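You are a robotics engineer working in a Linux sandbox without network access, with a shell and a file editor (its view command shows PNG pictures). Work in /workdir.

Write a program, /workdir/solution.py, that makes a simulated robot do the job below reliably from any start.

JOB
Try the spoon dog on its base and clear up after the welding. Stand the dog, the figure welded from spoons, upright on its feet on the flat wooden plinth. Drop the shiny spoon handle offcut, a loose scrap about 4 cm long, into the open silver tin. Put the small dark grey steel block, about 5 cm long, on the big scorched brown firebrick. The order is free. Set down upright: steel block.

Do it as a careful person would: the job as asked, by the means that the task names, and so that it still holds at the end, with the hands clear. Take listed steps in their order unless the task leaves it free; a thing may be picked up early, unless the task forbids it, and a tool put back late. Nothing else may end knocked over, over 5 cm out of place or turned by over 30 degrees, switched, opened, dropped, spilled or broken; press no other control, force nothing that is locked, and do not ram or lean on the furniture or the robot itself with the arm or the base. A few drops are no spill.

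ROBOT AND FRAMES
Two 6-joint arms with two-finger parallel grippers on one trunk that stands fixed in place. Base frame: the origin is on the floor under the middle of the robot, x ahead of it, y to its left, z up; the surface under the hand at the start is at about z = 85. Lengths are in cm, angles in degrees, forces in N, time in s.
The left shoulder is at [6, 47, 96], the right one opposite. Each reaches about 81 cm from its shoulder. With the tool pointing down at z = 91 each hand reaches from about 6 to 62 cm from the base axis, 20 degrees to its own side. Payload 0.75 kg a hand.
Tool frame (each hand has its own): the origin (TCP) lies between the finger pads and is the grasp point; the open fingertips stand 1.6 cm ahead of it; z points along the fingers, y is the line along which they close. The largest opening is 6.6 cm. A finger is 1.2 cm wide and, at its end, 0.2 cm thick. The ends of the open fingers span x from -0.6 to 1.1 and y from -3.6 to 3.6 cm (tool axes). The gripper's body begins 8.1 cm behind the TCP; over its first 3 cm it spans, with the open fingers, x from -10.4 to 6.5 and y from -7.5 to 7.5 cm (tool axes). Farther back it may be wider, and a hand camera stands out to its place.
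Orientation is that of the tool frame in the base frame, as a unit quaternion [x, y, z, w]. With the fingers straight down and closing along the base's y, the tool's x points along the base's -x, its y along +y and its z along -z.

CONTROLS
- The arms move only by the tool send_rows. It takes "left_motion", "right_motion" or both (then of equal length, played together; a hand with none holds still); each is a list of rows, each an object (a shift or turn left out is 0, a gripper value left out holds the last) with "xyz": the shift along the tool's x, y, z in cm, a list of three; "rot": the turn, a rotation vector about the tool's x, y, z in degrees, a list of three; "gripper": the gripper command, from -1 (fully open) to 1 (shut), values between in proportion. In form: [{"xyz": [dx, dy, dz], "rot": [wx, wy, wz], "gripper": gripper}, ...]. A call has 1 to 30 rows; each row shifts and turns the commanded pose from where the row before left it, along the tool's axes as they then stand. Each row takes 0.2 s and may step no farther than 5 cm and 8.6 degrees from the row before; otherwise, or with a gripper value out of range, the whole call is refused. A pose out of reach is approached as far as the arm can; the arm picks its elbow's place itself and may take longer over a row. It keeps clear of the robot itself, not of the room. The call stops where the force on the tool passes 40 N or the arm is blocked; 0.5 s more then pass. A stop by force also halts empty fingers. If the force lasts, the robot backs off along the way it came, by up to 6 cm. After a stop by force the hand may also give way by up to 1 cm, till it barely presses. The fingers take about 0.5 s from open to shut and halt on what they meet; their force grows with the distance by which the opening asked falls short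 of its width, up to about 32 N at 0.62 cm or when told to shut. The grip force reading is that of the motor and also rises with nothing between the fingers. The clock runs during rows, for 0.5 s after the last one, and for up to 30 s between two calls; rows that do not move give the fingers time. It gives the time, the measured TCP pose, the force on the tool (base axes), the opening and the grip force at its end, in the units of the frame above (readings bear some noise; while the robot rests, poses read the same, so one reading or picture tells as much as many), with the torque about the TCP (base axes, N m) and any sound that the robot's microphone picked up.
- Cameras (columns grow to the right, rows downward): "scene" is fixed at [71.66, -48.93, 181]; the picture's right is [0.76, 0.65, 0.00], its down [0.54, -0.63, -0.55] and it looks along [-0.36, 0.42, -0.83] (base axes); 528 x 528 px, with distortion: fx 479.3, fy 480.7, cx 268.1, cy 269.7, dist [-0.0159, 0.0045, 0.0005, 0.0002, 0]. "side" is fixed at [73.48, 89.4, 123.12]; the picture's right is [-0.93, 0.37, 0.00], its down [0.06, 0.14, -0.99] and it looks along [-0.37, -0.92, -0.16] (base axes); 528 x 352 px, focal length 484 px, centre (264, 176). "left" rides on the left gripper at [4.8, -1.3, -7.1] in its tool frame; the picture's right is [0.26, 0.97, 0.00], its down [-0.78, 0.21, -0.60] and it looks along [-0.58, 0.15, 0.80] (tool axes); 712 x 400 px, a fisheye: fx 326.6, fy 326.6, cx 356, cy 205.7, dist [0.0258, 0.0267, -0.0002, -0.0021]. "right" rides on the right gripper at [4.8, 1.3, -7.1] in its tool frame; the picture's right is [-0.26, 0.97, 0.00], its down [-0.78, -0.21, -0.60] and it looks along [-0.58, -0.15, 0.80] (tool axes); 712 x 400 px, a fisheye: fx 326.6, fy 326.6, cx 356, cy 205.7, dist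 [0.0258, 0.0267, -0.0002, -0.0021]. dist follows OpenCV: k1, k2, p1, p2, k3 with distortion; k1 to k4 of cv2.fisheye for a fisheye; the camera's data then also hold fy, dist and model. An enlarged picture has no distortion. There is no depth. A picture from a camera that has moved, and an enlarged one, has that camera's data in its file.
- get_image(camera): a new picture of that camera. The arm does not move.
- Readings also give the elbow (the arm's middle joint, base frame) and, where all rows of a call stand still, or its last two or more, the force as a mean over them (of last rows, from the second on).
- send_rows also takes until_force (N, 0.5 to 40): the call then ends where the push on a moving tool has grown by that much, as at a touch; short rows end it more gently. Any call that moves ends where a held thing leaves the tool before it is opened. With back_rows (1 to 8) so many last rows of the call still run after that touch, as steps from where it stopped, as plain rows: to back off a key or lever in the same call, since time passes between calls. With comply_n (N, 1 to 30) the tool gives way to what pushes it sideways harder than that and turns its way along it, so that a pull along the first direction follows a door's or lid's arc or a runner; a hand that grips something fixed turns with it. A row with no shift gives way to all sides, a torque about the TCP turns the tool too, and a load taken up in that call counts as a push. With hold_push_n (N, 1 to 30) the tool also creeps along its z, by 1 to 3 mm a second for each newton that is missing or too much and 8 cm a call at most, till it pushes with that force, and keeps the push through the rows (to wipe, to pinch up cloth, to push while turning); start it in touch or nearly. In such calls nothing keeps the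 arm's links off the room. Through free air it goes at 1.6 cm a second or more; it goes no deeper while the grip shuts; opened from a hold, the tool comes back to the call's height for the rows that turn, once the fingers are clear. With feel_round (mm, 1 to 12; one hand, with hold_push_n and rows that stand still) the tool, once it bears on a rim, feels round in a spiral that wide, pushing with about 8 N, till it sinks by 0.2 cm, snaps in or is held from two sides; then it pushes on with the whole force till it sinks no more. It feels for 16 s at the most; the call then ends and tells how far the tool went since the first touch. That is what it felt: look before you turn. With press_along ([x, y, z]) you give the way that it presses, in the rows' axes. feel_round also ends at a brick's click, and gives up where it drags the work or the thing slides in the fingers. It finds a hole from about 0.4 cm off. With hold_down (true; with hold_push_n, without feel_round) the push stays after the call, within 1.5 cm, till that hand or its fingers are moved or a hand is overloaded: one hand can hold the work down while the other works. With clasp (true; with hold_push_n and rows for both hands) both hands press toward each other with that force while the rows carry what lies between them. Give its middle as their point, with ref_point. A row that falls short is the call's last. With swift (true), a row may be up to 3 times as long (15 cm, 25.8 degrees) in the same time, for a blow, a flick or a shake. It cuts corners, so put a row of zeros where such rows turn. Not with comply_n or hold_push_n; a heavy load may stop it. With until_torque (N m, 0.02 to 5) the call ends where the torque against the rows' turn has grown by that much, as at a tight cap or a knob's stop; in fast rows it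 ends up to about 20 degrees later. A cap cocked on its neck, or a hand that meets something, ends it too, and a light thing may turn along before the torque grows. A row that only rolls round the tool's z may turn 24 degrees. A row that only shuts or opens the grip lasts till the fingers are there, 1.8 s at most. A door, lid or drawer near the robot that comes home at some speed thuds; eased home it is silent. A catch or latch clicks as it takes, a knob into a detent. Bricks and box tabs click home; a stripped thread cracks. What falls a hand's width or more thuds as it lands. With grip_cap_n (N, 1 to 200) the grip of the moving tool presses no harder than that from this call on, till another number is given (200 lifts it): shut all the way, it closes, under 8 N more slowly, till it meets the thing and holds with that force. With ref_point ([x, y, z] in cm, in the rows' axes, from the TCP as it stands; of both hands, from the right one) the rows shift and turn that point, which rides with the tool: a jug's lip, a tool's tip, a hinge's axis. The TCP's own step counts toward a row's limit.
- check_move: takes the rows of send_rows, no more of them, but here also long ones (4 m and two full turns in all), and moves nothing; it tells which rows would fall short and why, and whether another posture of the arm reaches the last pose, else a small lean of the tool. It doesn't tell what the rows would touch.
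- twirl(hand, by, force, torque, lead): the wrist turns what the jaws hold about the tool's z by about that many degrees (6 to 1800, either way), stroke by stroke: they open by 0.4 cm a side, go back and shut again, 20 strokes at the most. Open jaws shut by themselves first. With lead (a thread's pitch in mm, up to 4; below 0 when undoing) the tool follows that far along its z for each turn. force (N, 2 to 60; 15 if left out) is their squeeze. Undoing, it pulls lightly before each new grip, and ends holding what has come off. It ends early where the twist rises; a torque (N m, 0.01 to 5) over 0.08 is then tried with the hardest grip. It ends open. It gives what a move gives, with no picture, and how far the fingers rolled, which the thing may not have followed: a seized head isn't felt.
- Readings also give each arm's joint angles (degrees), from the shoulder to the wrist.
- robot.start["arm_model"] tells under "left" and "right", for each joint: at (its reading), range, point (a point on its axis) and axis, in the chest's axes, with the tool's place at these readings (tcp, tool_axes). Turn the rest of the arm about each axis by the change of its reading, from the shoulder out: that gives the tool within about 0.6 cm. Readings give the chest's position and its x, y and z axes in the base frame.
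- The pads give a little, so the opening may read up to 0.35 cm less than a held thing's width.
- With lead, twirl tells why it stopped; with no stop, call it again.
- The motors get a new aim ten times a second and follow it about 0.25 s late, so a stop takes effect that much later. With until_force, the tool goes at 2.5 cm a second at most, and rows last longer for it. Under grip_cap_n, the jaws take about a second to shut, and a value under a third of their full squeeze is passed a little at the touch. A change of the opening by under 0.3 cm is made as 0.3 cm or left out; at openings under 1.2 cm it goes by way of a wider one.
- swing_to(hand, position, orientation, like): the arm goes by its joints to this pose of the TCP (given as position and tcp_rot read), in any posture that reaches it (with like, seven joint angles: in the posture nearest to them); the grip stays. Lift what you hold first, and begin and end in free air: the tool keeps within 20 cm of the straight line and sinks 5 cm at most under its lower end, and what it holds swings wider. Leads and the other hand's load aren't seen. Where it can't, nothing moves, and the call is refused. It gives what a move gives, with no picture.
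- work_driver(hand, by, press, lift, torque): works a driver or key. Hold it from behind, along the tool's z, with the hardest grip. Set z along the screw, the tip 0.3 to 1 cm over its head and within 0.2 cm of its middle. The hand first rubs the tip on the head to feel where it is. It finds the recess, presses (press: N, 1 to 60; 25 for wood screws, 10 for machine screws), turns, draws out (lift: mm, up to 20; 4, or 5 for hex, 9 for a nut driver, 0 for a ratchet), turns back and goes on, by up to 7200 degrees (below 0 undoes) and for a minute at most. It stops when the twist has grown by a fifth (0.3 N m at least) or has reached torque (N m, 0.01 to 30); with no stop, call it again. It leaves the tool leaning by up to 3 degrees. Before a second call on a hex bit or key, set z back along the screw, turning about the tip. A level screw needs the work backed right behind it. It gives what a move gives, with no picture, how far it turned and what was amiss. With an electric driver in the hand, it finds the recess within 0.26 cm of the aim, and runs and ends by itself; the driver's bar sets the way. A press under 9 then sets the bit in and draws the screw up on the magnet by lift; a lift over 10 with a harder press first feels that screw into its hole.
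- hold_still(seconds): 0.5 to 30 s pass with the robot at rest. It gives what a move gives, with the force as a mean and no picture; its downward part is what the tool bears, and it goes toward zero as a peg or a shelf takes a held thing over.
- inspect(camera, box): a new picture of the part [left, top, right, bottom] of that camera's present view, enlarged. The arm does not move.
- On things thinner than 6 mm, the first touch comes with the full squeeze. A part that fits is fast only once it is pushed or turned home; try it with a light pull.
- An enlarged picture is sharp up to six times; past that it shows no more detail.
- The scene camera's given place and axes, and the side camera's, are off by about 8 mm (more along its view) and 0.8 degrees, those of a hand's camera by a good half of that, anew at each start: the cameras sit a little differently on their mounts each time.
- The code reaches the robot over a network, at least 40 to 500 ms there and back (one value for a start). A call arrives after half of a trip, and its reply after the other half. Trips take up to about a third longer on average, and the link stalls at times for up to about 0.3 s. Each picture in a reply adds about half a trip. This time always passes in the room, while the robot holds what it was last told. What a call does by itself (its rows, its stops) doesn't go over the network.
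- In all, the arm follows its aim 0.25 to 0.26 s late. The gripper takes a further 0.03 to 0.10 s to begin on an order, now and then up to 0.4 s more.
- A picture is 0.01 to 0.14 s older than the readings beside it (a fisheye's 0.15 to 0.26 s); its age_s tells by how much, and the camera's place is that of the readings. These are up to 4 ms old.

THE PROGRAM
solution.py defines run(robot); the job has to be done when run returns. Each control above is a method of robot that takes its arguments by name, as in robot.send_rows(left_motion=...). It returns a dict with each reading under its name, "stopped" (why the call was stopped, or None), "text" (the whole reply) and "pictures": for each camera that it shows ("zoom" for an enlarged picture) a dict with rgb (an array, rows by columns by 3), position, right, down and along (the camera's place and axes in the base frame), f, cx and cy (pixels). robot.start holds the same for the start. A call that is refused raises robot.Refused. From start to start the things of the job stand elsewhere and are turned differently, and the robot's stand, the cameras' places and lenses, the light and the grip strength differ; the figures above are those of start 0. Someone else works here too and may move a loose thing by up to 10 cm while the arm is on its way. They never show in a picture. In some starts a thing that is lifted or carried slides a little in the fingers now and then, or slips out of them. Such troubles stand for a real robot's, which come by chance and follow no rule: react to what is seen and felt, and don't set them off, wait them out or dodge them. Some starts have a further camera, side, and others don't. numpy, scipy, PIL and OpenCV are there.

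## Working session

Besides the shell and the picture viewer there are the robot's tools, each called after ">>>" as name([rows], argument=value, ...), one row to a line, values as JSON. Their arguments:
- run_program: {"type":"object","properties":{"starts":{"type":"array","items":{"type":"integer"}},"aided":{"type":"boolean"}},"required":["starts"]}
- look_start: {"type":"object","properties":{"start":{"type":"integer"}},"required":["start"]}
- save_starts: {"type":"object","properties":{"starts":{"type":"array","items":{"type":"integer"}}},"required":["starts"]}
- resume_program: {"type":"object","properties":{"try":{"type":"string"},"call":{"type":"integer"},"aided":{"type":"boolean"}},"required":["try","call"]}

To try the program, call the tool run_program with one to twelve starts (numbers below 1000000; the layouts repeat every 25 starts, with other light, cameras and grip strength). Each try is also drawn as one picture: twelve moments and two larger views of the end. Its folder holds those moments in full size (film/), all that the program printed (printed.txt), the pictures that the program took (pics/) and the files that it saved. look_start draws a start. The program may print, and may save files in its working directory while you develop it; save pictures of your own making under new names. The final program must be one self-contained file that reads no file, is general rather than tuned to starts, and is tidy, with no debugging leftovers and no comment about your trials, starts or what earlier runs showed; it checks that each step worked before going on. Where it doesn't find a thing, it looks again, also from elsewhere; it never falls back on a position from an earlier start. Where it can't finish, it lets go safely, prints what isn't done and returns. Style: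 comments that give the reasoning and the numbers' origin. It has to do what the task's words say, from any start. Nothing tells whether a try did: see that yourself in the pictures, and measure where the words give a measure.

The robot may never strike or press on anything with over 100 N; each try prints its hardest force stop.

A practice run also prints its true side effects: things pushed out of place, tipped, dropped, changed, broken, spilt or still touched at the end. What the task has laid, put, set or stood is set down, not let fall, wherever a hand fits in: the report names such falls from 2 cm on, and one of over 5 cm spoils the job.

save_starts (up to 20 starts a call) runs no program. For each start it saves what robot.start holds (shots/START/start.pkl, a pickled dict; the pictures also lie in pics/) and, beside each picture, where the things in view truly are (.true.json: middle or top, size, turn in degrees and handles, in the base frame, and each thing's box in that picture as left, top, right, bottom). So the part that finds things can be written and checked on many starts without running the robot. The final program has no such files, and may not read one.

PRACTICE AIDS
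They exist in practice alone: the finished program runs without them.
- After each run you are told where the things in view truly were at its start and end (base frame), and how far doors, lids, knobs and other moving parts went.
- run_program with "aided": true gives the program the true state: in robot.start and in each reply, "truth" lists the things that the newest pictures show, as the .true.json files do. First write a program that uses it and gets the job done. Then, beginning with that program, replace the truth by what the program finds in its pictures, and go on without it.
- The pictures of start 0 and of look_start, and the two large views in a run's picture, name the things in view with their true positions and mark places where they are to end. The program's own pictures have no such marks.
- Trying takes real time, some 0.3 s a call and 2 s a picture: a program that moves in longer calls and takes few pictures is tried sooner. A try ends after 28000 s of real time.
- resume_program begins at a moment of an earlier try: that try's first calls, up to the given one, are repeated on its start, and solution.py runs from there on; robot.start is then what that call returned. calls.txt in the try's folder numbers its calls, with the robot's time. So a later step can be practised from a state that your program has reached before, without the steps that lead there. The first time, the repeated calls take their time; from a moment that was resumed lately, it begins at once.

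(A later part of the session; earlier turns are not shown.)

```bash
cd /workdir; mkdir -p dev view; cat > dev/truths.py <<'E'
import json,pickle,glob,os
import numpy as np
def truth(s):
    out={}
    for c in ['scene','right','left','side']:
        f=f'/workdir/shots/{s}/pics/000_{c}.true.json'
        if os.path.exists(f):
            for t in json.load(open(f))['things']:
                out.setdefault(t['name'],t)
    return out
def start(s): return pickle.load(open(f'/workdir/shots/{s}/start.pkl','rb'))
if __name__=='__main__':
    for name in ['spoon dog','wooden plinth','spoon handle offcut','quench tin','steel block','scorched firebrick','welding plate','earth clamp lever']:
        print(name)
        for s in range(27):
            t=truth(s).get(name)
            if t: print('  ',s,t['centre'],t.get('size'),t.get('yaw'),t.get('tilt'),t.get('foot_top_z'))
            else: print('  ',s,None)
    for s in range(40):
        d=start(s); print(s,d['left_position'],d['right_position'],d['pictures']['scene']['position'],list(d['pictures']), d['chest position'])
E
python3 dev/truths.py
```

```text
spoon dog
   0 [43.6, -12.2, 96.2] [24.4, 10.4, 18.4] -152.0 0 [87.0, 105.4]
   1 [48.6, 12.8, 96.2] [24.4, 10.4, 18.4] -152.0 0 [87.0, 105.4]
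   2 [43.6, 7.8, 96.2] [24.4, 10.4, 18.4] -152.0 0 [87.0, 105.4]
   3 [43.6, -12.2, 96.2] [24.4, 10.4, 18.4] -152.0 0 [87.0, 105.4]
   4 [43.6, 12.8, 96.2] [24.4, 10.4, 18.4] -152.0 0 [87.0, 105.4]
   5 [43.6, 2.8, 96.2] [24.4, 10.4, 18.4] -152.0 0 [87.0, 105.4]
   6 [43.6, 7.8, 96.2] [24.4, 10.4, 18.4] -152.0 0 [87.0, 105.4]
   7 [48.6, 7.8, 96.2] [24.4, 10.4, 18.4] -152.0 0 [87.0, 105.4]
   8 [43.6, -2.2, 96.2] [24.4, 10.4, 18.4] -152.0 0 [87.0, 105.4]
   9 [43.6, 12.8, 96.2] [24.4, 10.4, 18.4] -152.0 0 [87.0, 105.4]
   10 [43.6, 17.8, 96.2] [24.4, 10.4, 18.4] -152.0 0 [87.0, 105.4]
   11 [43.6, 17.8, 96.2] [24.4, 10.4, 18.4] -152.0 0 [87.0, 105.4]
   12 [43.6, -12.2, 96.2] [24.4, 10.4, 18.4] -152.0 0 [87.0, 105.4]
   13 [43.6, -12.2, 96.2] [24.4, 10.4, 18.4] -152.0 0 [87.0, 105.4]
   14 [48.6, 12.8, 96.2] [24.4, 10.4, 18.4] -152.0 0 [87.0, 105.4]
   15 [43.6, 7.8, 96.2] [24.4, 10.4, 18.4] -152.0 0 [87.0, 105.4]
   16 [43.6, -12.2, 96.2] [24.4, 10.4, 18.4] -152.0 0 [87.0, 105.4]
   17 [48.6, -17.2, 96.2] [24.4, 10.4, 18.4] -152.0 0 [87.0, 105.4]
   18 [43.6, 12.8, 96.2] [24.4, 10.4, 18.4] -152.0 0 [87.0, 105.4]
   19 [43.6, -12.2, 96.2] [24.4, 10.4, 18.4] -152.0 0 [87.0, 105.4]
   20 [43.6, 7.8, 96.2] [24.4, 10.4, 18.4] -152.0 0 [87.0, 105.4]
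   21 [43.6, -12.2, 96.2] [24.4, 10.4, 18.4] -152.0 0 [87.0, 105.4]
   22 [43.6, 17.8, 96.2] [24.4, 10.4, 18.4] -152.0 0 [87.0, 105.4]
   23 [43.6, 7.8, 96.2] [24.4, 10.4, 18.4] -152.0 0 [87.0, 105.4]
   24 [43.6, 2.8, 96.2] [24.4, 10.4, 18.4] -152.0 0 [87.0, 105.4]
   25 [43.6, -12.2, 96.2] [24.4, 10.4, 18.4] -152.0 0 [87.0, 105.4]
   26 [48.6, 12.8, 96.2] [24.4, 10.4, 18.4] -152.0 0 [87.0, 105.4]
wooden plinth
   0 [40.0, -33.6, 88.2] [26.0, 13.0, 2.5] -172.0 0 [87.0, 89.5]
   1 [43.1, -11.9, 88.2] [26.0, 13.0, 2.5] 17.0 0 [87.0, 89.5]
   2 [34.4, -16.0, 88.2] [26.0, 13.0, 2.5] 1.0 0 [87.0, 89.5]
   3 [34.2, -37.9, 88.2] [26.0, 13.0, 2.5] -6.0 0 [87.0, 89.5]
   4 [38.0, -7.9, 88.2] [26.0, 13.0, 2.5] -176.0 0 [87.0, 89.5]
   5 [39.5, -17.6, 88.2] [26.0, 13.0, 2.5] 0.0 0 [87.0, 89.5]
   6 [35.9, -16.3, 88.2] [26.0, 13.0, 2.5] -11.0 0 [87.0, 89.5]
   7 [47.0, -11.1, 88.2] [26.0, 13.0, 2.5] -179.0 0 [87.0, 89.5]
   8 [41.0, -22.6, 88.2] [26.0, 13.0, 2.5] 178.0 0 [87.0, 89.5]
   9 [39.5, -8.3, 88.2] [26.0, 13.0, 2.5] 166.0 0 [87.0, 89.5]
   10 [38.5, -7.3, 88.2] [26.0, 13.0, 2.5] -177.0 0 [87.0, 89.5]
   11 [37.9, -2.4, 88.2] [26.0, 13.0, 2.5] 3.0 0 [87.0, 89.5]
   12 [38.5, -37.5, 88.2] [26.0, 13.0, 2.5] 9.0 0 [87.0, 89.5]
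   13 [36.6, -36.8, 88.2] [26.0, 13.0, 2.5] 18.0 0 [87.0, 89.5]
   14 [38.6, -12.2, 88.2] [26.0, 13.0, 2.5] 166.0 0 [87.0, 89.5]
   15 [35.7, -16.0, 88.2] [26.0, 13.0, 2.5] -165.0 0 [87.0, 89.5]
   16 [37.6, -32.2, 88.2] [26.0, 13.0, 2.5] 6.0 0 [87.0, 89.5]
   17 [44.1, -40.0, 88.2] [26.0, 13.0, 2.5] 7.0 0 [87.0, 89.5]
   18 [35.5, -8.8, 88.2] [26.0, 13.0, 2.5] -172.0 0 [87.0, 89.5]
   19 [34.4, -31.5, 88.2] [26.0, 13.0, 2.5] -175.0 0 [87.0, 89.5]
   20 [39.9, -17.9, 88.2] [26.0, 13.0, 2.5] -173.0 0 [87.0, 89.5]
   21 [39.7, -32.3, 88.2] [26.0, 13.0, 2.5] 172.0 0 [87.0, 89.5]
   22 [35.8, -4.7, 88.2] [26.0, 13.0, 2.5] -171.0 0 [87.0, 89.5]
   23 [36.8, -15.6, 88.2] [26.0, 13.0, 2.5] 10.0 0 [87.0, 89.5]
   24 [38.5, -19.1, 88.2] [26.0, 13.0, 2.5] 176.0 0 [87.0, 89.5]
   25 [40.0, -33.6, 88.2] [26.0, 13.0, 2.5] -172.0 0 [87.0, 89.5]
   26 [43.1, -11.9, 88.2] [26.0, 13.0, 2.5] 17.0 0 [87.0, 89.5]
spoon handle offcut
   0 [30.4, 9.5, 87.5] [4.2, 1.1, 1.1] -112.0 6 [86.9, 88.1]
   1 [35.4, 34.5, 87.5] [4.2, 1.1, 1.1] -112.0 6 [86.9, 88.1]
   2 [30.4, 29.5, 87.5] [4.2, 1.1, 1.1] -112.0 6 [86.9, 88.1]
   3 [30.4, 9.5, 87.5] [4.2, 1.1, 1.1] -112.0 6 [86.9, 88.1]
   4 [30.4, 34.5, 87.5] [4.2, 1.1, 1.1] -112.0 6 [86.9, 88.1]
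   5 [30.4, 24.5, 87.5] [4.2, 1.1, 1.1] -112.0 6 [86.9, 88.1]
   6 [30.4, 29.5, 87.5] [4.2, 1.1, 1.1] -112.0 6 [86.9, 88.1]
   7 [35.4, 29.5, 87.5] [4.2, 1.1, 1.1] -112.0 6 [86.9, 88.1]
   8 [30.4, 19.5, 87.5] [4.2, 1.1, 1.1] -112.0 6 [86.9, 88.1]
   9 [30.4, 34.5, 87.5] [4.2, 1.1, 1.1] -112.0 6 [86.9, 88.1]
   10 [30.4, 39.5, 87.5] [4.2, 1.1, 1.1] -112.0 6 [86.9, 88.1]
   11 [30.4, 39.5, 87.5] [4.2, 1.1, 1.1] -112.0 6 [86.9, 88.1]
   12 [30.4, 9.5, 87.5] [4.2, 1.1, 1.1] -112.0 6 [86.9, 88.1]
   13 [30.4, 9.5, 87.5] [4.2, 1.1, 1.1] -112.0 6 [86.9, 88.1]
   14 [35.4, 34.5, 87.5] [4.2, 1.1, 1.1] -112.0 6 [86.9, 88.1]
   15 [30.4, 29.5, 87.5] [4.2, 1.1, 1.1] -112.0 6 [86.9, 88.1]
   16 [30.4, 9.5, 87.5] [4.2, 1.1, 1.1] -112.0 6 [86.9, 88.1]
   17 [35.4, 4.5, 87.5] [4.2, 1.1, 1.1] -112.0 6 [86.9, 88.1]
   18 [30.4, 34.5, 87.5] [4.2, 1.1, 1.1] -112.0 6 [86.9, 88.1]
   19 [30.4, 9.5, 87.5] [4.2, 1.1, 1.1] -112.0 6 [86.9, 88.1]
   20 [30.4, 29.5, 87.5] [4.2, 1.1, 1.1] -112.0 6 [86.9, 88.1]
   21 [30.4, 9.5, 87.5] [4.2, 1.1, 1.1] -112.0 6 [86.9, 88.1]
   22 [30.4, 39.5, 87.5] [4.2, 1.1, 1.1] -112.0 6 [86.9, 88.1]
   23 [30.4, 29.5, 87.5] [4.2, 1.1, 1.1] -112.0 6 [86.9, 88.1]
   24 [30.4, 24.5, 87.5] [4.2, 1.1, 1.1] -112.0 6 [86.9, 88.1]
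   25 [30.4, 9.5, 87.5] [4.2, 1.1, 1.1] -112.0 6 [86.9, 88.1]
   26 [35.4, 34.5, 87.5] [4.2, 1.1, 1.1] -112.0 6 [86.9, 88.1]
quench tin
   0 [72.0, -18.6, 90.7] [10.0, 10.0, 11.5] 3.0 0 [85.0, 96.5]
   1 [72.6, 13.8, 90.7] [10.0, 10.0, 11.5] -92.0 0 [85.0, 96.5]
   2 [66.0, 7.4, 90.7] [10.0, 10.0, 11.5] -114.0 0 [85.0, 96.5]
   3 [71.5, -13.1, 90.7] [10.0, 10.0, 11.5] -126.0 0 [85.0, 96.5]
   4 [71.6, 14.7, 90.7] [10.0, 10.0, 11.5] 132.0 0 [85.0, 96.5]
   5 [69.3, 9.8, 90.7] [10.0, 10.0, 11.5] -21.0 0 [85.0, 96.5]
   6 [67.8, 14.3, 90.7] [10.0, 10.0, 11.5] -61.0 0 [85.0, 96.5]
   7 [69.9, 15.4, 90.7] [10.0, 10.0, 11.5] 94.0 0 [85.0, 96.5]
   8 [66.0, -6.9, 90.7] [10.0, 10.0, 11.5] -19.0 0 [85.0, 96.5]
   9 [66.8, 12.7, 90.7] [10.0, 10.0, 11.5] -82.0 0 [85.0, 96.5]
   10 [74.1, 16.9, 90.7] [10.0, 10.0, 11.5] 49.0 0 [85.0, 96.5]
   11 [75.3, 24.2, 90.7] [10.0, 10.0, 11.5] 86.0 0 [85.0, 96.5]
   12 [71.5, -19.4, 90.7] [10.0, 10.0, 11.5] 23.0 0 [85.0, 96.5]
   13 [70.1, -13.3, 90.7] [10.0, 10.0, 11.5] -136.0 0 [85.0, 96.5]
   14 [73.8, 18.2, 90.7] [10.0, 10.0, 11.5] -126.0 0 [85.0, 96.5]
   15 [65.3, 8.4, 90.7] [10.0, 10.0, 11.5] 113.0 0 [85.0, 96.5]
   16 [73.2, -21.7, 90.7] [10.0, 10.0, 11.5] -67.0 0 [85.0, 96.5]
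   17 [72.0, -27.9, 90.7] [10.0, 10.0, 11.5] 87.0 0 [85.0, 96.5]
   18 [66.5, 8.5, 90.7] [10.0, 10.0, 11.5] 170.0 0 [85.0, 96.5]
   19 [72.9, -20.3, 90.7] [10.0, 10.0, 11.5] -173.0 0 [85.0, 96.5]
   20 [67.2, 8.8, 90.7] [10.0, 10.0, 11.5] 103.0 0 [85.0, 96.5]
   21 [73.0, -19.1, 90.7] [10.0, 10.0, 11.5] -56.0 0 [85.0, 96.5]
   22 [74.3, 22.3, 90.7] [10.0, 10.0, 11.5] 10.0 0 [85.0, 96.5]
   23 [68.0, 6.3, 90.7] [10.0, 10.0, 11.5] -155.0 0 [85.0, 96.5]
   24 [70.0, 10.8, 90.7] [10.0, 10.0, 11.5] -154.0 0 [85.0, 96.5]
   25 [72.0, -18.6, 90.7] [10.0, 10.0, 11.5] 3.0 0 [85.0, 96.5]
   26 [72.6, 13.8, 90.7] [10.0, 10.0, 11.5] -92.0 0 [85.0, 96.5]
steel block
   0 [25.6, -5.9, 88.2] [2.0, 5.0, 2.4] -11.0 0 [87.0, 89.4]
   1 [31.3, 9.8, 88.2] [2.0, 5.0, 2.4] 129.0 0 [87.0, 89.4]
   2 [25.7, 12.4, 88.2] [2.0, 5.0, 2.4] -164.0 0 [87.0, 89.4]
   3 [26.4, -16.0, 88.2] [2.0, 5.0, 2.4] 42.0 0 [87.0, 89.4]
   4 [27.5, 18.1, 88.2] [2.0, 5.0, 2.4] -8.0 0 [87.0, 89.4]
   5 [26.7, 6.3, 88.2] [2.0, 5.0, 2.4] -174.0 0 [87.0, 89.4]
   6 [25.9, 6.5, 88.2] [2.0, 5.0, 2.4] -135.0 0 [87.0, 89.4]
   7 [30.5, 5.1, 88.2] [2.0, 5.0, 2.4] -173.0 0 [87.0, 89.4]
   8 [25.6, 3.8, 88.2] [2.0, 5.0, 2.4] 96.0 0 [87.0, 89.4]
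   9 [25.5, 25.9, 88.2] [2.0, 5.0, 2.4] 27.0 0 [87.0, 89.4]
   10 [25.1, 24.5, 88.2] [2.0, 5.0, 2.4] 163.0 0 [87.0, 89.4]
   11 [27.4, 18.6, 88.2] [2.0, 5.0, 2.4] 9.0 0 [87.0, 89.4]
   12 [26.5, -7.6, 88.2] [2.0, 5.0, 2.4] 2.0 0 [87.0, 89.4]
   13 [26.5, -14.3, 88.2] [2.0, 5.0, 2.4] -42.0 0 [87.0, 89.4]
   14 [31.3, 10.5, 88.2] [2.0, 5.0, 2.4] -131.0 0 [87.0, 89.4]
   15 [25.6, 10.2, 88.2] [2.0, 5.0, 2.4] 31.0 0 [87.0, 89.4]
   16 [25.3, -11.4, 88.2] [2.0, 5.0, 2.4] -53.0 0 [87.0, 89.4]
   17 [29.8, -6.6, 88.2] [2.0, 5.0, 2.4] 152.0 0 [87.0, 89.4]
   18 [25.7, 14.1, 88.2] [2.0, 5.0, 2.4] -101.0 0 [87.0, 89.4]
   19 [26.8, -11.7, 88.2] [2.0, 5.0, 2.4] 175.0 0 [87.0, 89.4]
   20 [28.0, 17.0, 88.2] [2.0, 5.0, 2.4] -90.0 0 [87.0, 89.4]
   21 [27.5, -6.8, 88.2] [2.0, 5.0, 2.4] 17.0 0 [87.0, 89.4]
   22 [25.2, 30.7, 88.2] [2.0, 5.0, 2.4] 27.0 0 [87.0, 89.4]
   23 [25.9, 18.0, 88.2] [2.0, 5.0, 2.4] -162.0 0 [87.0, 89.4]
   24 [25.7, 8.5, 88.2] [2.0, 5.0, 2.4] -89.0 0 [87.0, 89.4]
   25 [25.6, -5.9, 88.2] [2.0, 5.0, 2.4] -11.0 0 [87.0, 89.4]
   26 [31.3, 9.8, 88.2] [2.0, 5.0, 2.4] 129.0 0 [87.0, 89.4]
scorched firebrick
   0 [41.9, 6.8, 88.5] [19.2, 25.8, 3.0] -90.0 0 [87.0, 89.9]
   1 [46.9, 31.8, 88.5] [19.2, 25.8, 3.0] -90.0 0 [87.0, 89.9]
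   2 [41.9, 26.8, 88.5] [19.2, 25.8, 3.0] -90.0 0 [87.0, 89.9]
   3 [41.9, 6.8, 88.5] [19.2, 25.8, 3.0] -90.0 0 [87.0, 89.9]
   4 [41.9, 31.8, 88.5] [19.2, 25.8, 3.0] -90.0 0 [87.0, 89.9]
   5 [41.9, 21.8, 88.5] [19.2, 25.8, 3.0] -90.0 0 [87.0, 89.9]
   6 [41.9, 26.8, 88.5] [19.2, 25.8, 3.0] -90.0 0 [87.0, 89.9]
   7 [46.9, 26.8, 88.5] [19.2, 25.8, 3.0] -90.0 0 [87.0, 89.9]
   8 [41.9, 16.8, 88.5] [19.2, 25.8, 3.0] -90.0 0 [87.0, 89.9]
   9 [41.9, 31.8, 88.5] [19.2, 25.8, 3.0] -90.0 0 [87.0, 89.9]
   10 [41.9, 36.8, 88.5] [19.2, 25.8, 3.0] -90.0 0 [87.0, 89.9]
   11 [41.9, 36.8, 88.5] [19.2, 25.8, 3.0] -90.0 0 [87.0, 89.9]
   12 [41.9, 6.8, 88.5] [19.2, 25.8, 3.0] -90.0 0 [87.0, 89.9]
   13 [41.9, 6.8, 88.5] [19.2, 25.8, 3.0] -90.0 0 [87.0, 89.9]
   14 [46.9, 31.8, 88.5] [19.2, 25.8, 3.0] -90.0 0 [87.0, 89.9]
   15 [41.9, 26.8, 88.5] [19.2, 25.8, 3.0] -90.0 0 [87.0, 89.9]
   16 [41.9, 6.8, 88.5] [19.2, 25.8, 3.0] -90.0 0 [87.0, 89.9]
   17 [46.9, 1.8, 88.5] [19.2, 25.8, 3.0] -90.0 0 [87.0, 89.9]
   18 [41.9, 31.8, 88.5] [19.2, 25.8, 3.0] -90.0 0 [87.0, 89.9]
   19 [41.9, 6.8, 88.5] [19.2, 25.8, 3.0] -90.0 0 [87.0, 89.9]
   20 [41.9, 26.8, 88.5] [19.2, 25.8, 3.0] -90.0 0 [87.0, 89.9]
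   21 [41.9, 6.8, 88.5] [19.2, 25.8, 3.0] -90.0 0 [87.0, 89.9]
   22 [41.9, 36.8, 88.5] [19.2, 25.8, 3.0] -90.0 0 [87.0, 89.9]
   23 [41.9, 26.8, 88.5] [19.2, 25.8, 3.0] -90.0 0 [87.0, 89.9]
   24 [41.9, 21.8, 88.5] [19.2, 25.8, 3.0] -90.0 0 [87.0, 89.9]
   25 [41.9, 6.8, 88.5] [19.2, 25.8, 3.0] -90.0 0 [87.0, 89.9]
   26 [46.9, 31.8, 88.5] [19.2, 25.8, 3.0] -90.0 0 [87.0, 89.9]
welding plate
   0 [38.8, -15.3, 86.0] [57.4, 30.9, 2.0] -90.0 0 [85.0, 87.0]
   1 [43.8, 9.7, 86.0] [57.4, 30.9, 2.0] -90.0 0 [85.0, 87.0]
   2 [38.8, 4.7, 86.0] [57.4, 30.9, 2.0] -90.0 0 [85.0, 87.0]
   3 [38.8, -15.3, 86.0] [57.4, 30.9, 2.0] -90.0 0 [85.0, 87.0]
   4 [38.8, 9.7, 86.0] [57.4, 30.9, 2.0] -90.0 0 [85.0, 87.0]
   5 [38.8, -0.3, 86.0] [57.4, 30.9, 2.0] -90.0 0 [85.0, 87.0]
   6 [38.8, 4.7, 86.0] [57.4, 30.9, 2.0] -90.0 0 [85.0, 87.0]
   7 [43.8, 4.7, 86.0] [57.4, 30.9, 2.0] -90.0 0 [85.0, 87.0]
   8 [38.8, -5.3, 86.0] [57.4, 30.9, 2.0] -90.0 0 [85.0, 87.0]
   9 [38.8, 9.7, 86.0] [57.4, 30.9, 2.0] -90.0 0 [85.0, 87.0]
   10 [38.8, 14.7, 86.0] [57.4, 30.9, 2.0] -90.0 0 [85.0, 87.0]
   11 [38.8, 14.7, 86.0] [57.4, 30.9, 2.0] -90.0 0 [85.0, 87.0]
   12 [38.8, -15.3, 86.0] [57.4, 30.9, 2.0] -90.0 0 [85.0, 87.0]
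   13 [38.8, -15.3, 86.0] [57.4, 30.9, 2.0] -90.0 0 [85.0, 87.0]
   14 [43.8, 9.7, 86.0] [57.4, 30.9, 2.0] -90.0 0 [85.0, 87.0]
   15 [38.8, 4.7, 86.0] [57.4, 30.9, 2.0] -90.0 0 [85.0, 87.0]
   16 [38.7, -15.3, 86.0] [57.4, 30.9, 2.0] -90.0 0 [85.0, 87.0]
   17 [43.7, -20.3, 86.0] [57.4, 30.9, 2.0] -90.0 0 [85.0, 87.0]
   18 [38.8, 9.7, 86.0] [57.4, 30.9, 2.0] -90.0 0 [85.0, 87.0]
   19 [38.7, -15.3, 86.0] [57.4, 30.9, 2.0] -90.0 0 [85.0, 87.0]
   20 [38.8, 4.7, 86.0] [57.4, 30.9, 2.0] -90.0 0 [85.0, 87.0]
   21 [38.8, -15.3, 86.0] [57.4, 30.9, 2.0] -90.0 0 [85.0, 87.0]
   22 [38.8, 14.7, 86.0] [57.4, 30.9, 2.0] -90.0 0 [85.0, 87.0]
   23 [38.8, 4.7, 86.0] [57.4, 30.9, 2.0] -90.0 0 [85.0, 87.0]
   24 [38.8, -0.3, 86.0] [57.4, 30.9, 2.0] -90.0 0 [85.0, 87.0]
   25 [38.7, -15.3, 86.0] [57.4, 30.9, 2.0] -90.0 0 [85.0, 87.0]
   26 [43.8, 9.7, 86.0] [57.4, 30.9, 2.0] -90.0 0 [85.0, 87.0]
earth clamp lever
   0 [26.3, 20.0, 89.8] None None None None
   1 [31.3, 45.0, 89.8] None None None None
   2 [26.3, 40.0, 89.8] None None None None
   3 [26.3, 20.0, 89.8] None None None None
   4 [26.3, 45.0, 89.8] None None None None
   5 [26.3, 35.0, 89.8] None None None None
   6 [26.3, 40.0, 89.8] None None None None
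   7 [31.3, 40.0, 89.8] None None None None
   8 [26.3, 30.0, 89.8] None None None None
   9 [26.3, 45.0, 89.8] None None None None
   10 [26.3, 50.0, 89.8] None None None None
   11 [26.3, 50.0, 89.8] None None None None
   12 [26.3, 20.0, 89.8] None None None None
   13 [26.3, 20.0, 89.8] None None None None
   14 [31.3, 45.0, 89.8] None None None None
   15 [26.3, 40.0, 89.8] None None None None
   16 [26.3, 20.0, 89.8] None None None None
   17 None
   18 [26.3, 45.0, 89.8] None None None None
   19 [26.3, 20.0, 89.8] None None None None
   20 [26.3, 40.0, 89.8] None None None None
   21 [26.3, 20.0, 89.8] None None None None
   22 [26.3, 50.0, 89.8] None None None None
   23 [26.3, 40.0, 89.8] None None None None
   24 [26.3, 35.0, 89.8] None None None None
   25 [26.3, 20.0, 89.8] None None None None
   26 [31.3, 45.0, 89.8] None None None None
0 [30.05, 47.04, 115.75] [30.43, -18.24, 115.22] [ 71.66 -48.93 181.  ] ['scene', 'right', 'left', 'side'] [0.0, -0.01, 96.01]
1 [31.1, 28.04, 115.25] [30.03, -47.08, 115.84] [ 77.38 -64.95 169.67] ['scene', 'right', 'left', 'side'] [-0.02, -0.0, 96.0]
2 [27.55, 22.26, 115.24] [30.05, -47.06, 115.85] [130.97  -1.1  194.81] ['scene', 'right', 'left', 'side'] [-0.01, 0.01, 96.0]
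3 [30.05, 47.02, 115.8] [29.9, -47.02, 103.71] [105.    10.77 177.33] ['scene', 'right', 'left', 'side'] [-0.0, 0.0, 95.99]
4 [33.66, 35.56, 115.26] [30.03, -47.01, 115.81] [ 69.63 -50.65 184.66] ['scene', 'right', 'left', 'side'] [-0.01, -0.0, 96.0]
5 [29.16, 20.14, 115.2] [28.13, -7.12, 115.11] [ 78.41 -44.39 164.69] ['scene', 'right', 'left', 'side'] [0.01, 0.01, 95.99]
6 [31.68, 27.41, 115.26] [30.03, -47.02, 115.84] [ 71.49  64.67 157.98] ['scene', 'right', 'left', 'side'] [0.0, -0.01, 96.01]
7 [27.36, 22.56, 115.24] [30.04, -47.05, 115.87] [104.77   7.97 173.59] ['scene', 'right', 'left', 'side'] [0.02, -0.0, 96.0]
8 [26.2, 12.57, 115.17] [27.63, -8.83, 115.05] [ 86.52   7.68 176.16] ['scene', 'right', 'left', 'side'] [-0.01, -0.0, 96.0]
9 [29.11, 30.11, 115.28] [30.01, -47.02, 115.82] [ 48.84 -69.12 173.32] ['scene', 'right', 'left', 'side'] [0.0, -0.01, 95.99]
10 [25.85, 32.91, 118.48] [30.05, -47.04, 115.79] [ 75.2  -51.54 184.46] ['scene', 'right', 'left', 'side'] [0.0, -0.01, 95.99]
11 [32.0, 36.37, 115.27] [30.07, -47.05, 115.81] [111.8    2.55 177.61] ['scene', 'right', 'left', 'side'] [-0.0, 0.0, 95.99]
12 [30.05, 47.0, 115.78] [28.84, -20.6, 115.14] [107.76   2.04 177.5 ] ['scene', 'right', 'left', 'side'] [0.01, 0.0, 96.0]
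13 [30.01, 46.99, 115.84] [31.02, -28.12, 115.23] [ 76.53  74.32 157.6 ] ['scene', 'right', 'left', 'side'] [-0.0, 0.01, 96.01]
14 [30.31, 28.85, 115.28] [30.05, -46.99, 115.79] [107.47  -5.28 179.07] ['scene', 'right', 'left', 'side'] [0.0, 0.0, 96.0]
15 [28.34, 21.36, 115.26] [30.03, -47.01, 115.85] [ 46.25 -63.52 177.7 ] ['scene', 'right', 'left', 'side'] [-0.02, 0.03, 95.99]
16 [30.02, 47.05, 115.78] [30.18, -18.59, 115.25] [ 96.24 -18.93 182.74] ['scene', 'right', 'left', 'side'] [-0.0, -0.01, 95.99]
17 [30.07, 46.95, 115.76] [28.3, -21.31, 115.21] [107.02   1.4  182.65] ['scene', 'right', 'left', 'side'] [-0.02, -0.0, 96.0]
18 [31.61, 27.45, 115.2] [30.06, -46.97, 115.81] [ 94.54 -33.98 177.05] ['scene', 'right', 'left', 'side'] [0.02, -0.01, 95.99]
19 [30.05, 46.95, 115.81] [29.16, -20.26, 115.2] [ 47.56  67.39 175.84] ['scene', 'right', 'left', 'side'] [-0.01, 0.01, 96.0]
20 [28.79, 20.7, 115.17] [30.05, -47.06, 115.87] [ 88.67  48.62 163.04] ['scene', 'right', 'left', 'side'] [0.0, -0.01, 95.99]
21 [28.08, 7.66, 115.08] [30.31, -18.36, 115.21] [ 96.16  26.72 169.84] ['scene', 'right', 'left', 'side'] [0.03, -0.0, 96.01]
22 [28.21, 38.09, 115.31] [30.07, -47.01, 115.81] [ 80.87  72.82 160.04] ['scene', 'right', 'left', 'side'] [-0.01, 0.0, 96.0]
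23 [27.05, 22.88, 115.23] [30.04, -47.07, 115.82] [108.65  36.08 152.68] ['scene', 'right', 'left', 'side'] [0.02, -0.01, 96.01]
24 [30.38, 18.34, 115.21] [30.02, -47.06, 115.77] [104.25 -25.86 168.89] ['scene', 'right', 'left', 'side'] [-0.02, 0.01, 95.99]
25 [30.02, 47.04, 115.75] [28.82, -20.56, 115.25] [ 69.94 -51.28 179.99] ['scene', 'right', 'left', 'side'] [0.0, 0.01, 96.02]
26 [27.69, 22.16, 115.23] [30.03, -47.08, 115.81] [ 96.47  40.95 172.45] ['scene', 'right', 'left', 'side'] [0.01, -0.0, 96.01]
27 [28.61, 20.87, 115.22] [30.05, -47.05, 115.84] [109.42   1.22 166.12] ['scene', 'right', 'left', 'side'] [-0.02, 0.01, 96.0]
28 [30.05, 47.02, 115.8] [27.97, -21.76, 115.2] [ 11.81  64.3  171.  ] ['scene', 'right', 'left', 'side'] [0.02, 0.01, 96.01]
29 [30.42, 28.79, 118.09] [30.02, -47.03, 115.81] [ 72.39 -63.14 173.99] ['scene', 'right', 'left', 'side'] [0.01, -0.0, 96.0]
30 [30.87, 17.46, 115.21] [30.03, -47.06, 115.83] [ 39.13 -59.99 180.55] ['scene', 'right', 'left', 'side'] [-0.02, 0.01, 96.0]
31 [27.03, 22.99, 118.16] [30.02, -47.01, 115.82] [ 96.15  70.54 192.53] ['scene', 'right', 'left', 'side'] [0.0, 0.01, 96.01]
32 [29.01, 20.41, 115.26] [30.04, -47.03, 115.84] [109.39 -69.32 193.72] ['scene', 'right', 'left', 'side'] [0.0, -0.01, 96.0]
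33 [25.65, 13.57, 115.16] [28.03, -7.67, 115.07] [ 81.29 -48.35 163.24] ['scene', 'right', 'left', 'side'] [-0.01, 0.0, 96.01]
34 [30.13, 29.07, 115.3] [30.03, -47.03, 115.84] [ 73.49 -48.26 182.62] ['scene', 'right', 'left', 'side'] [0.01, 0.02, 96.01]
35 [26.16, 32.67, 115.31] [30.05, -47.05, 115.77] [131.94 -23.28 204.26] ['scene', 'right', 'left', 'side'] [-0.01, -0.01, 96.0]
36 [31.89, 32.15, 115.23] [30.08, -47.03, 115.84] [102.17 -32.33 178.89] ['scene', 'right', 'left', 'side'] [0.01, 0.0, 96.0]
37 [30.07, 47.02, 115.78] [26.94, -22.99, 115.19] [136.44   6.06 198.14] ['scene', 'right', 'left', 'side'] [-0.02, -0.01, 95.99]
38 [28.14, 7.05, 115.05] [28.27, -21.41, 115.14] [ 54.79  53.58 166.97] ['scene', 'right', 'left', 'side'] [-0.01, 0.01, 96.02]
39 [27.73, 22.09, 115.23] [30.02, -46.99, 115.8] [108.03  65.39 198.23] ['scene', 'right', 'left', 'side'] [0.01, -0.0, 96.0]
```

```bash
cd /workdir; python3 -c "
import cv2,numpy as np
for k in range(3):
    ims=[]
    for s in range(k*9,k*9+9):
        im=cv2.imread(f'shots/{s}/pics/000_scene.png'); cv2.putText(im,str(s),(5,25),0,0.9,(0,255,255),2); ims.append(im)
    cv2.imwrite(f'view/scene{k}.png',np.vstack([np.hstack(ims[i*3:i*3+3]) for i in range(3)]))
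"
```

```text
(no output)
```

View /workdir/view/scene0.png

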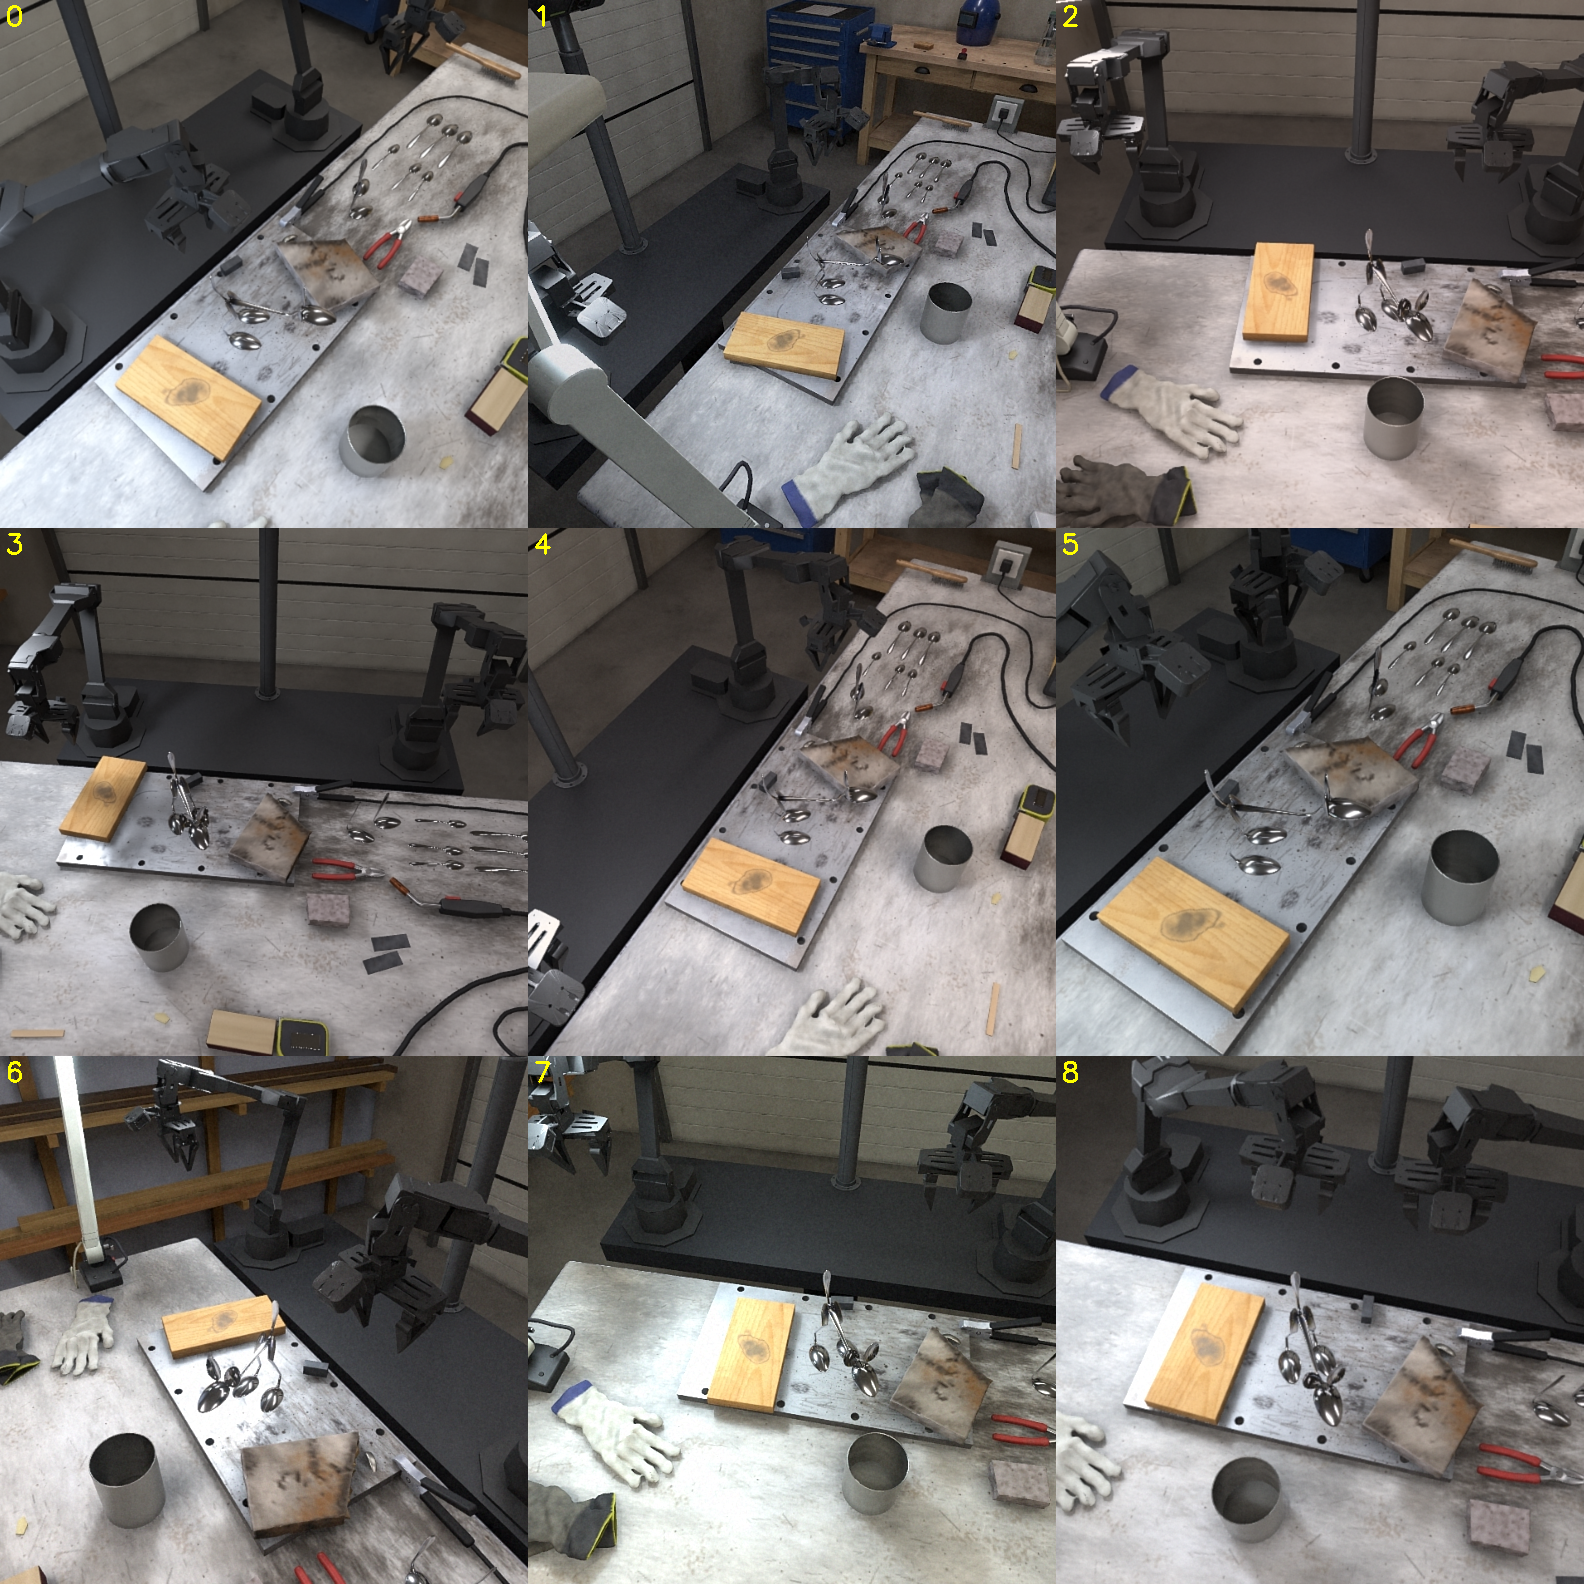

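View /workdir/view/scene1.png

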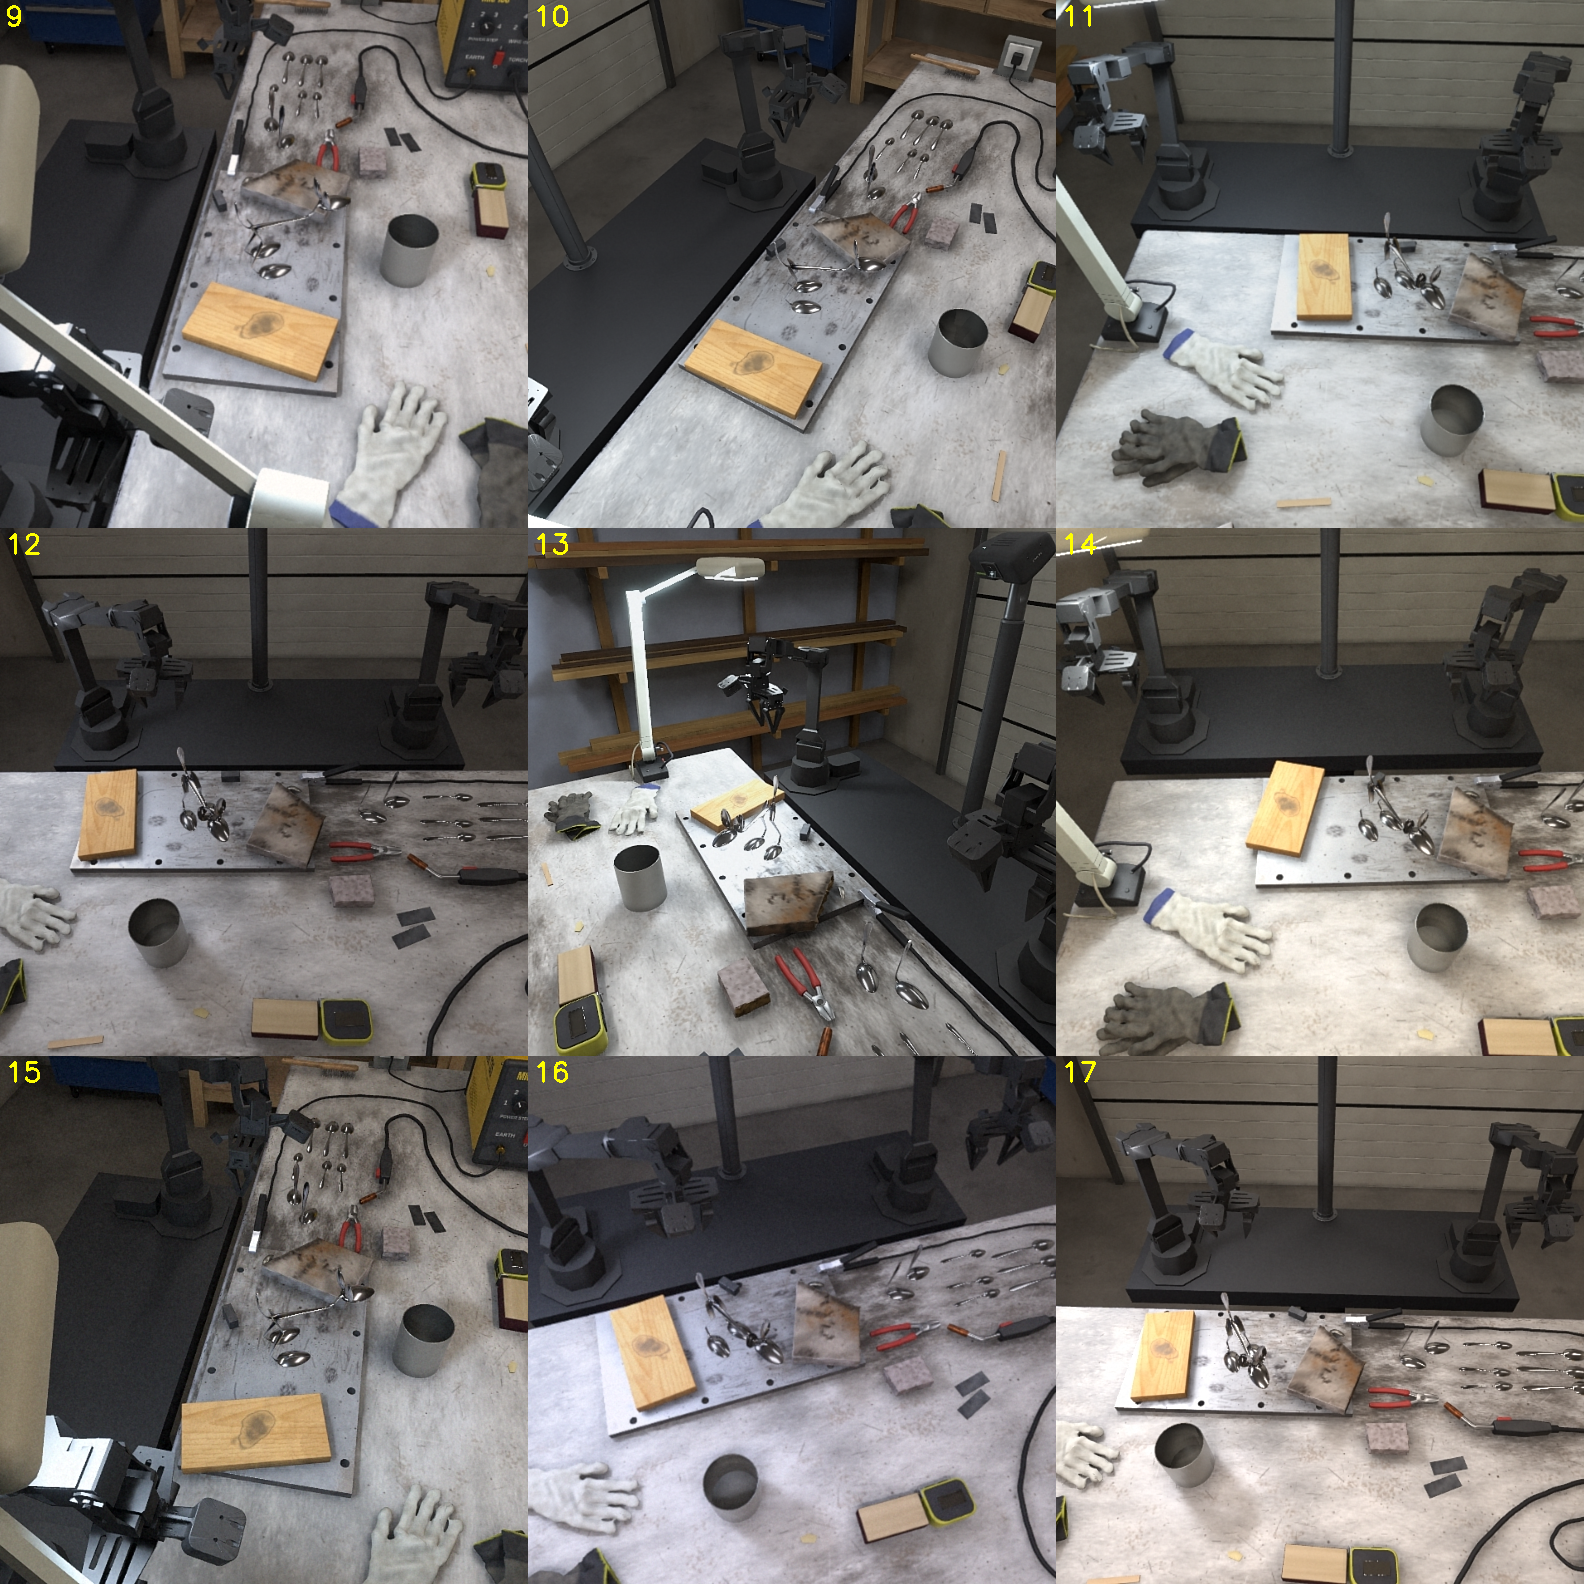

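```bash
cd /workdir; cat > solution.py <<'E'
import numpy as np, cv2
def proj(c,P):
    d=np.asarray(P,float)-c['position']
    x,y,z=d@c['right'],d@c['down'],d@c['along']
    return c['cx']+c['f']*x/z, c['cy']+c['f']*y/z
def run(robot):
    tr={t['name']:t for t in robot.start['truth']} if isinstance(robot.start['truth'],list) else robot.start['truth']
    print(robot.start['truth'] if not isinstance(robot.start['truth'],list) else robot.start['truth'][:2])
    for cam in ['scene','side']:
        c=robot.start['pictures'].get(cam)
        if c is None: continue
        for name,r in [('spoon dog',17),('spoon handle offcut',7),('steel block',7)]:
            P=np.array(tr[name]['centre']); u,v=proj(c,P); h=max(44,r*c['f']/np.linalg.norm(P-c['position']))
            try:
                o=robot.inspect(camera=cam,box=[int(u-h),int(v-h),int(u+h),int(v+h)])
                p=o['pictures']['zoom']; print(cam,name,{k:(v if k!='rgb' else v.shape) for k,v in p.items()}, o['text'])
            except robot.Refused as e: print('refused',e)
E
```

```text
(no output)
```

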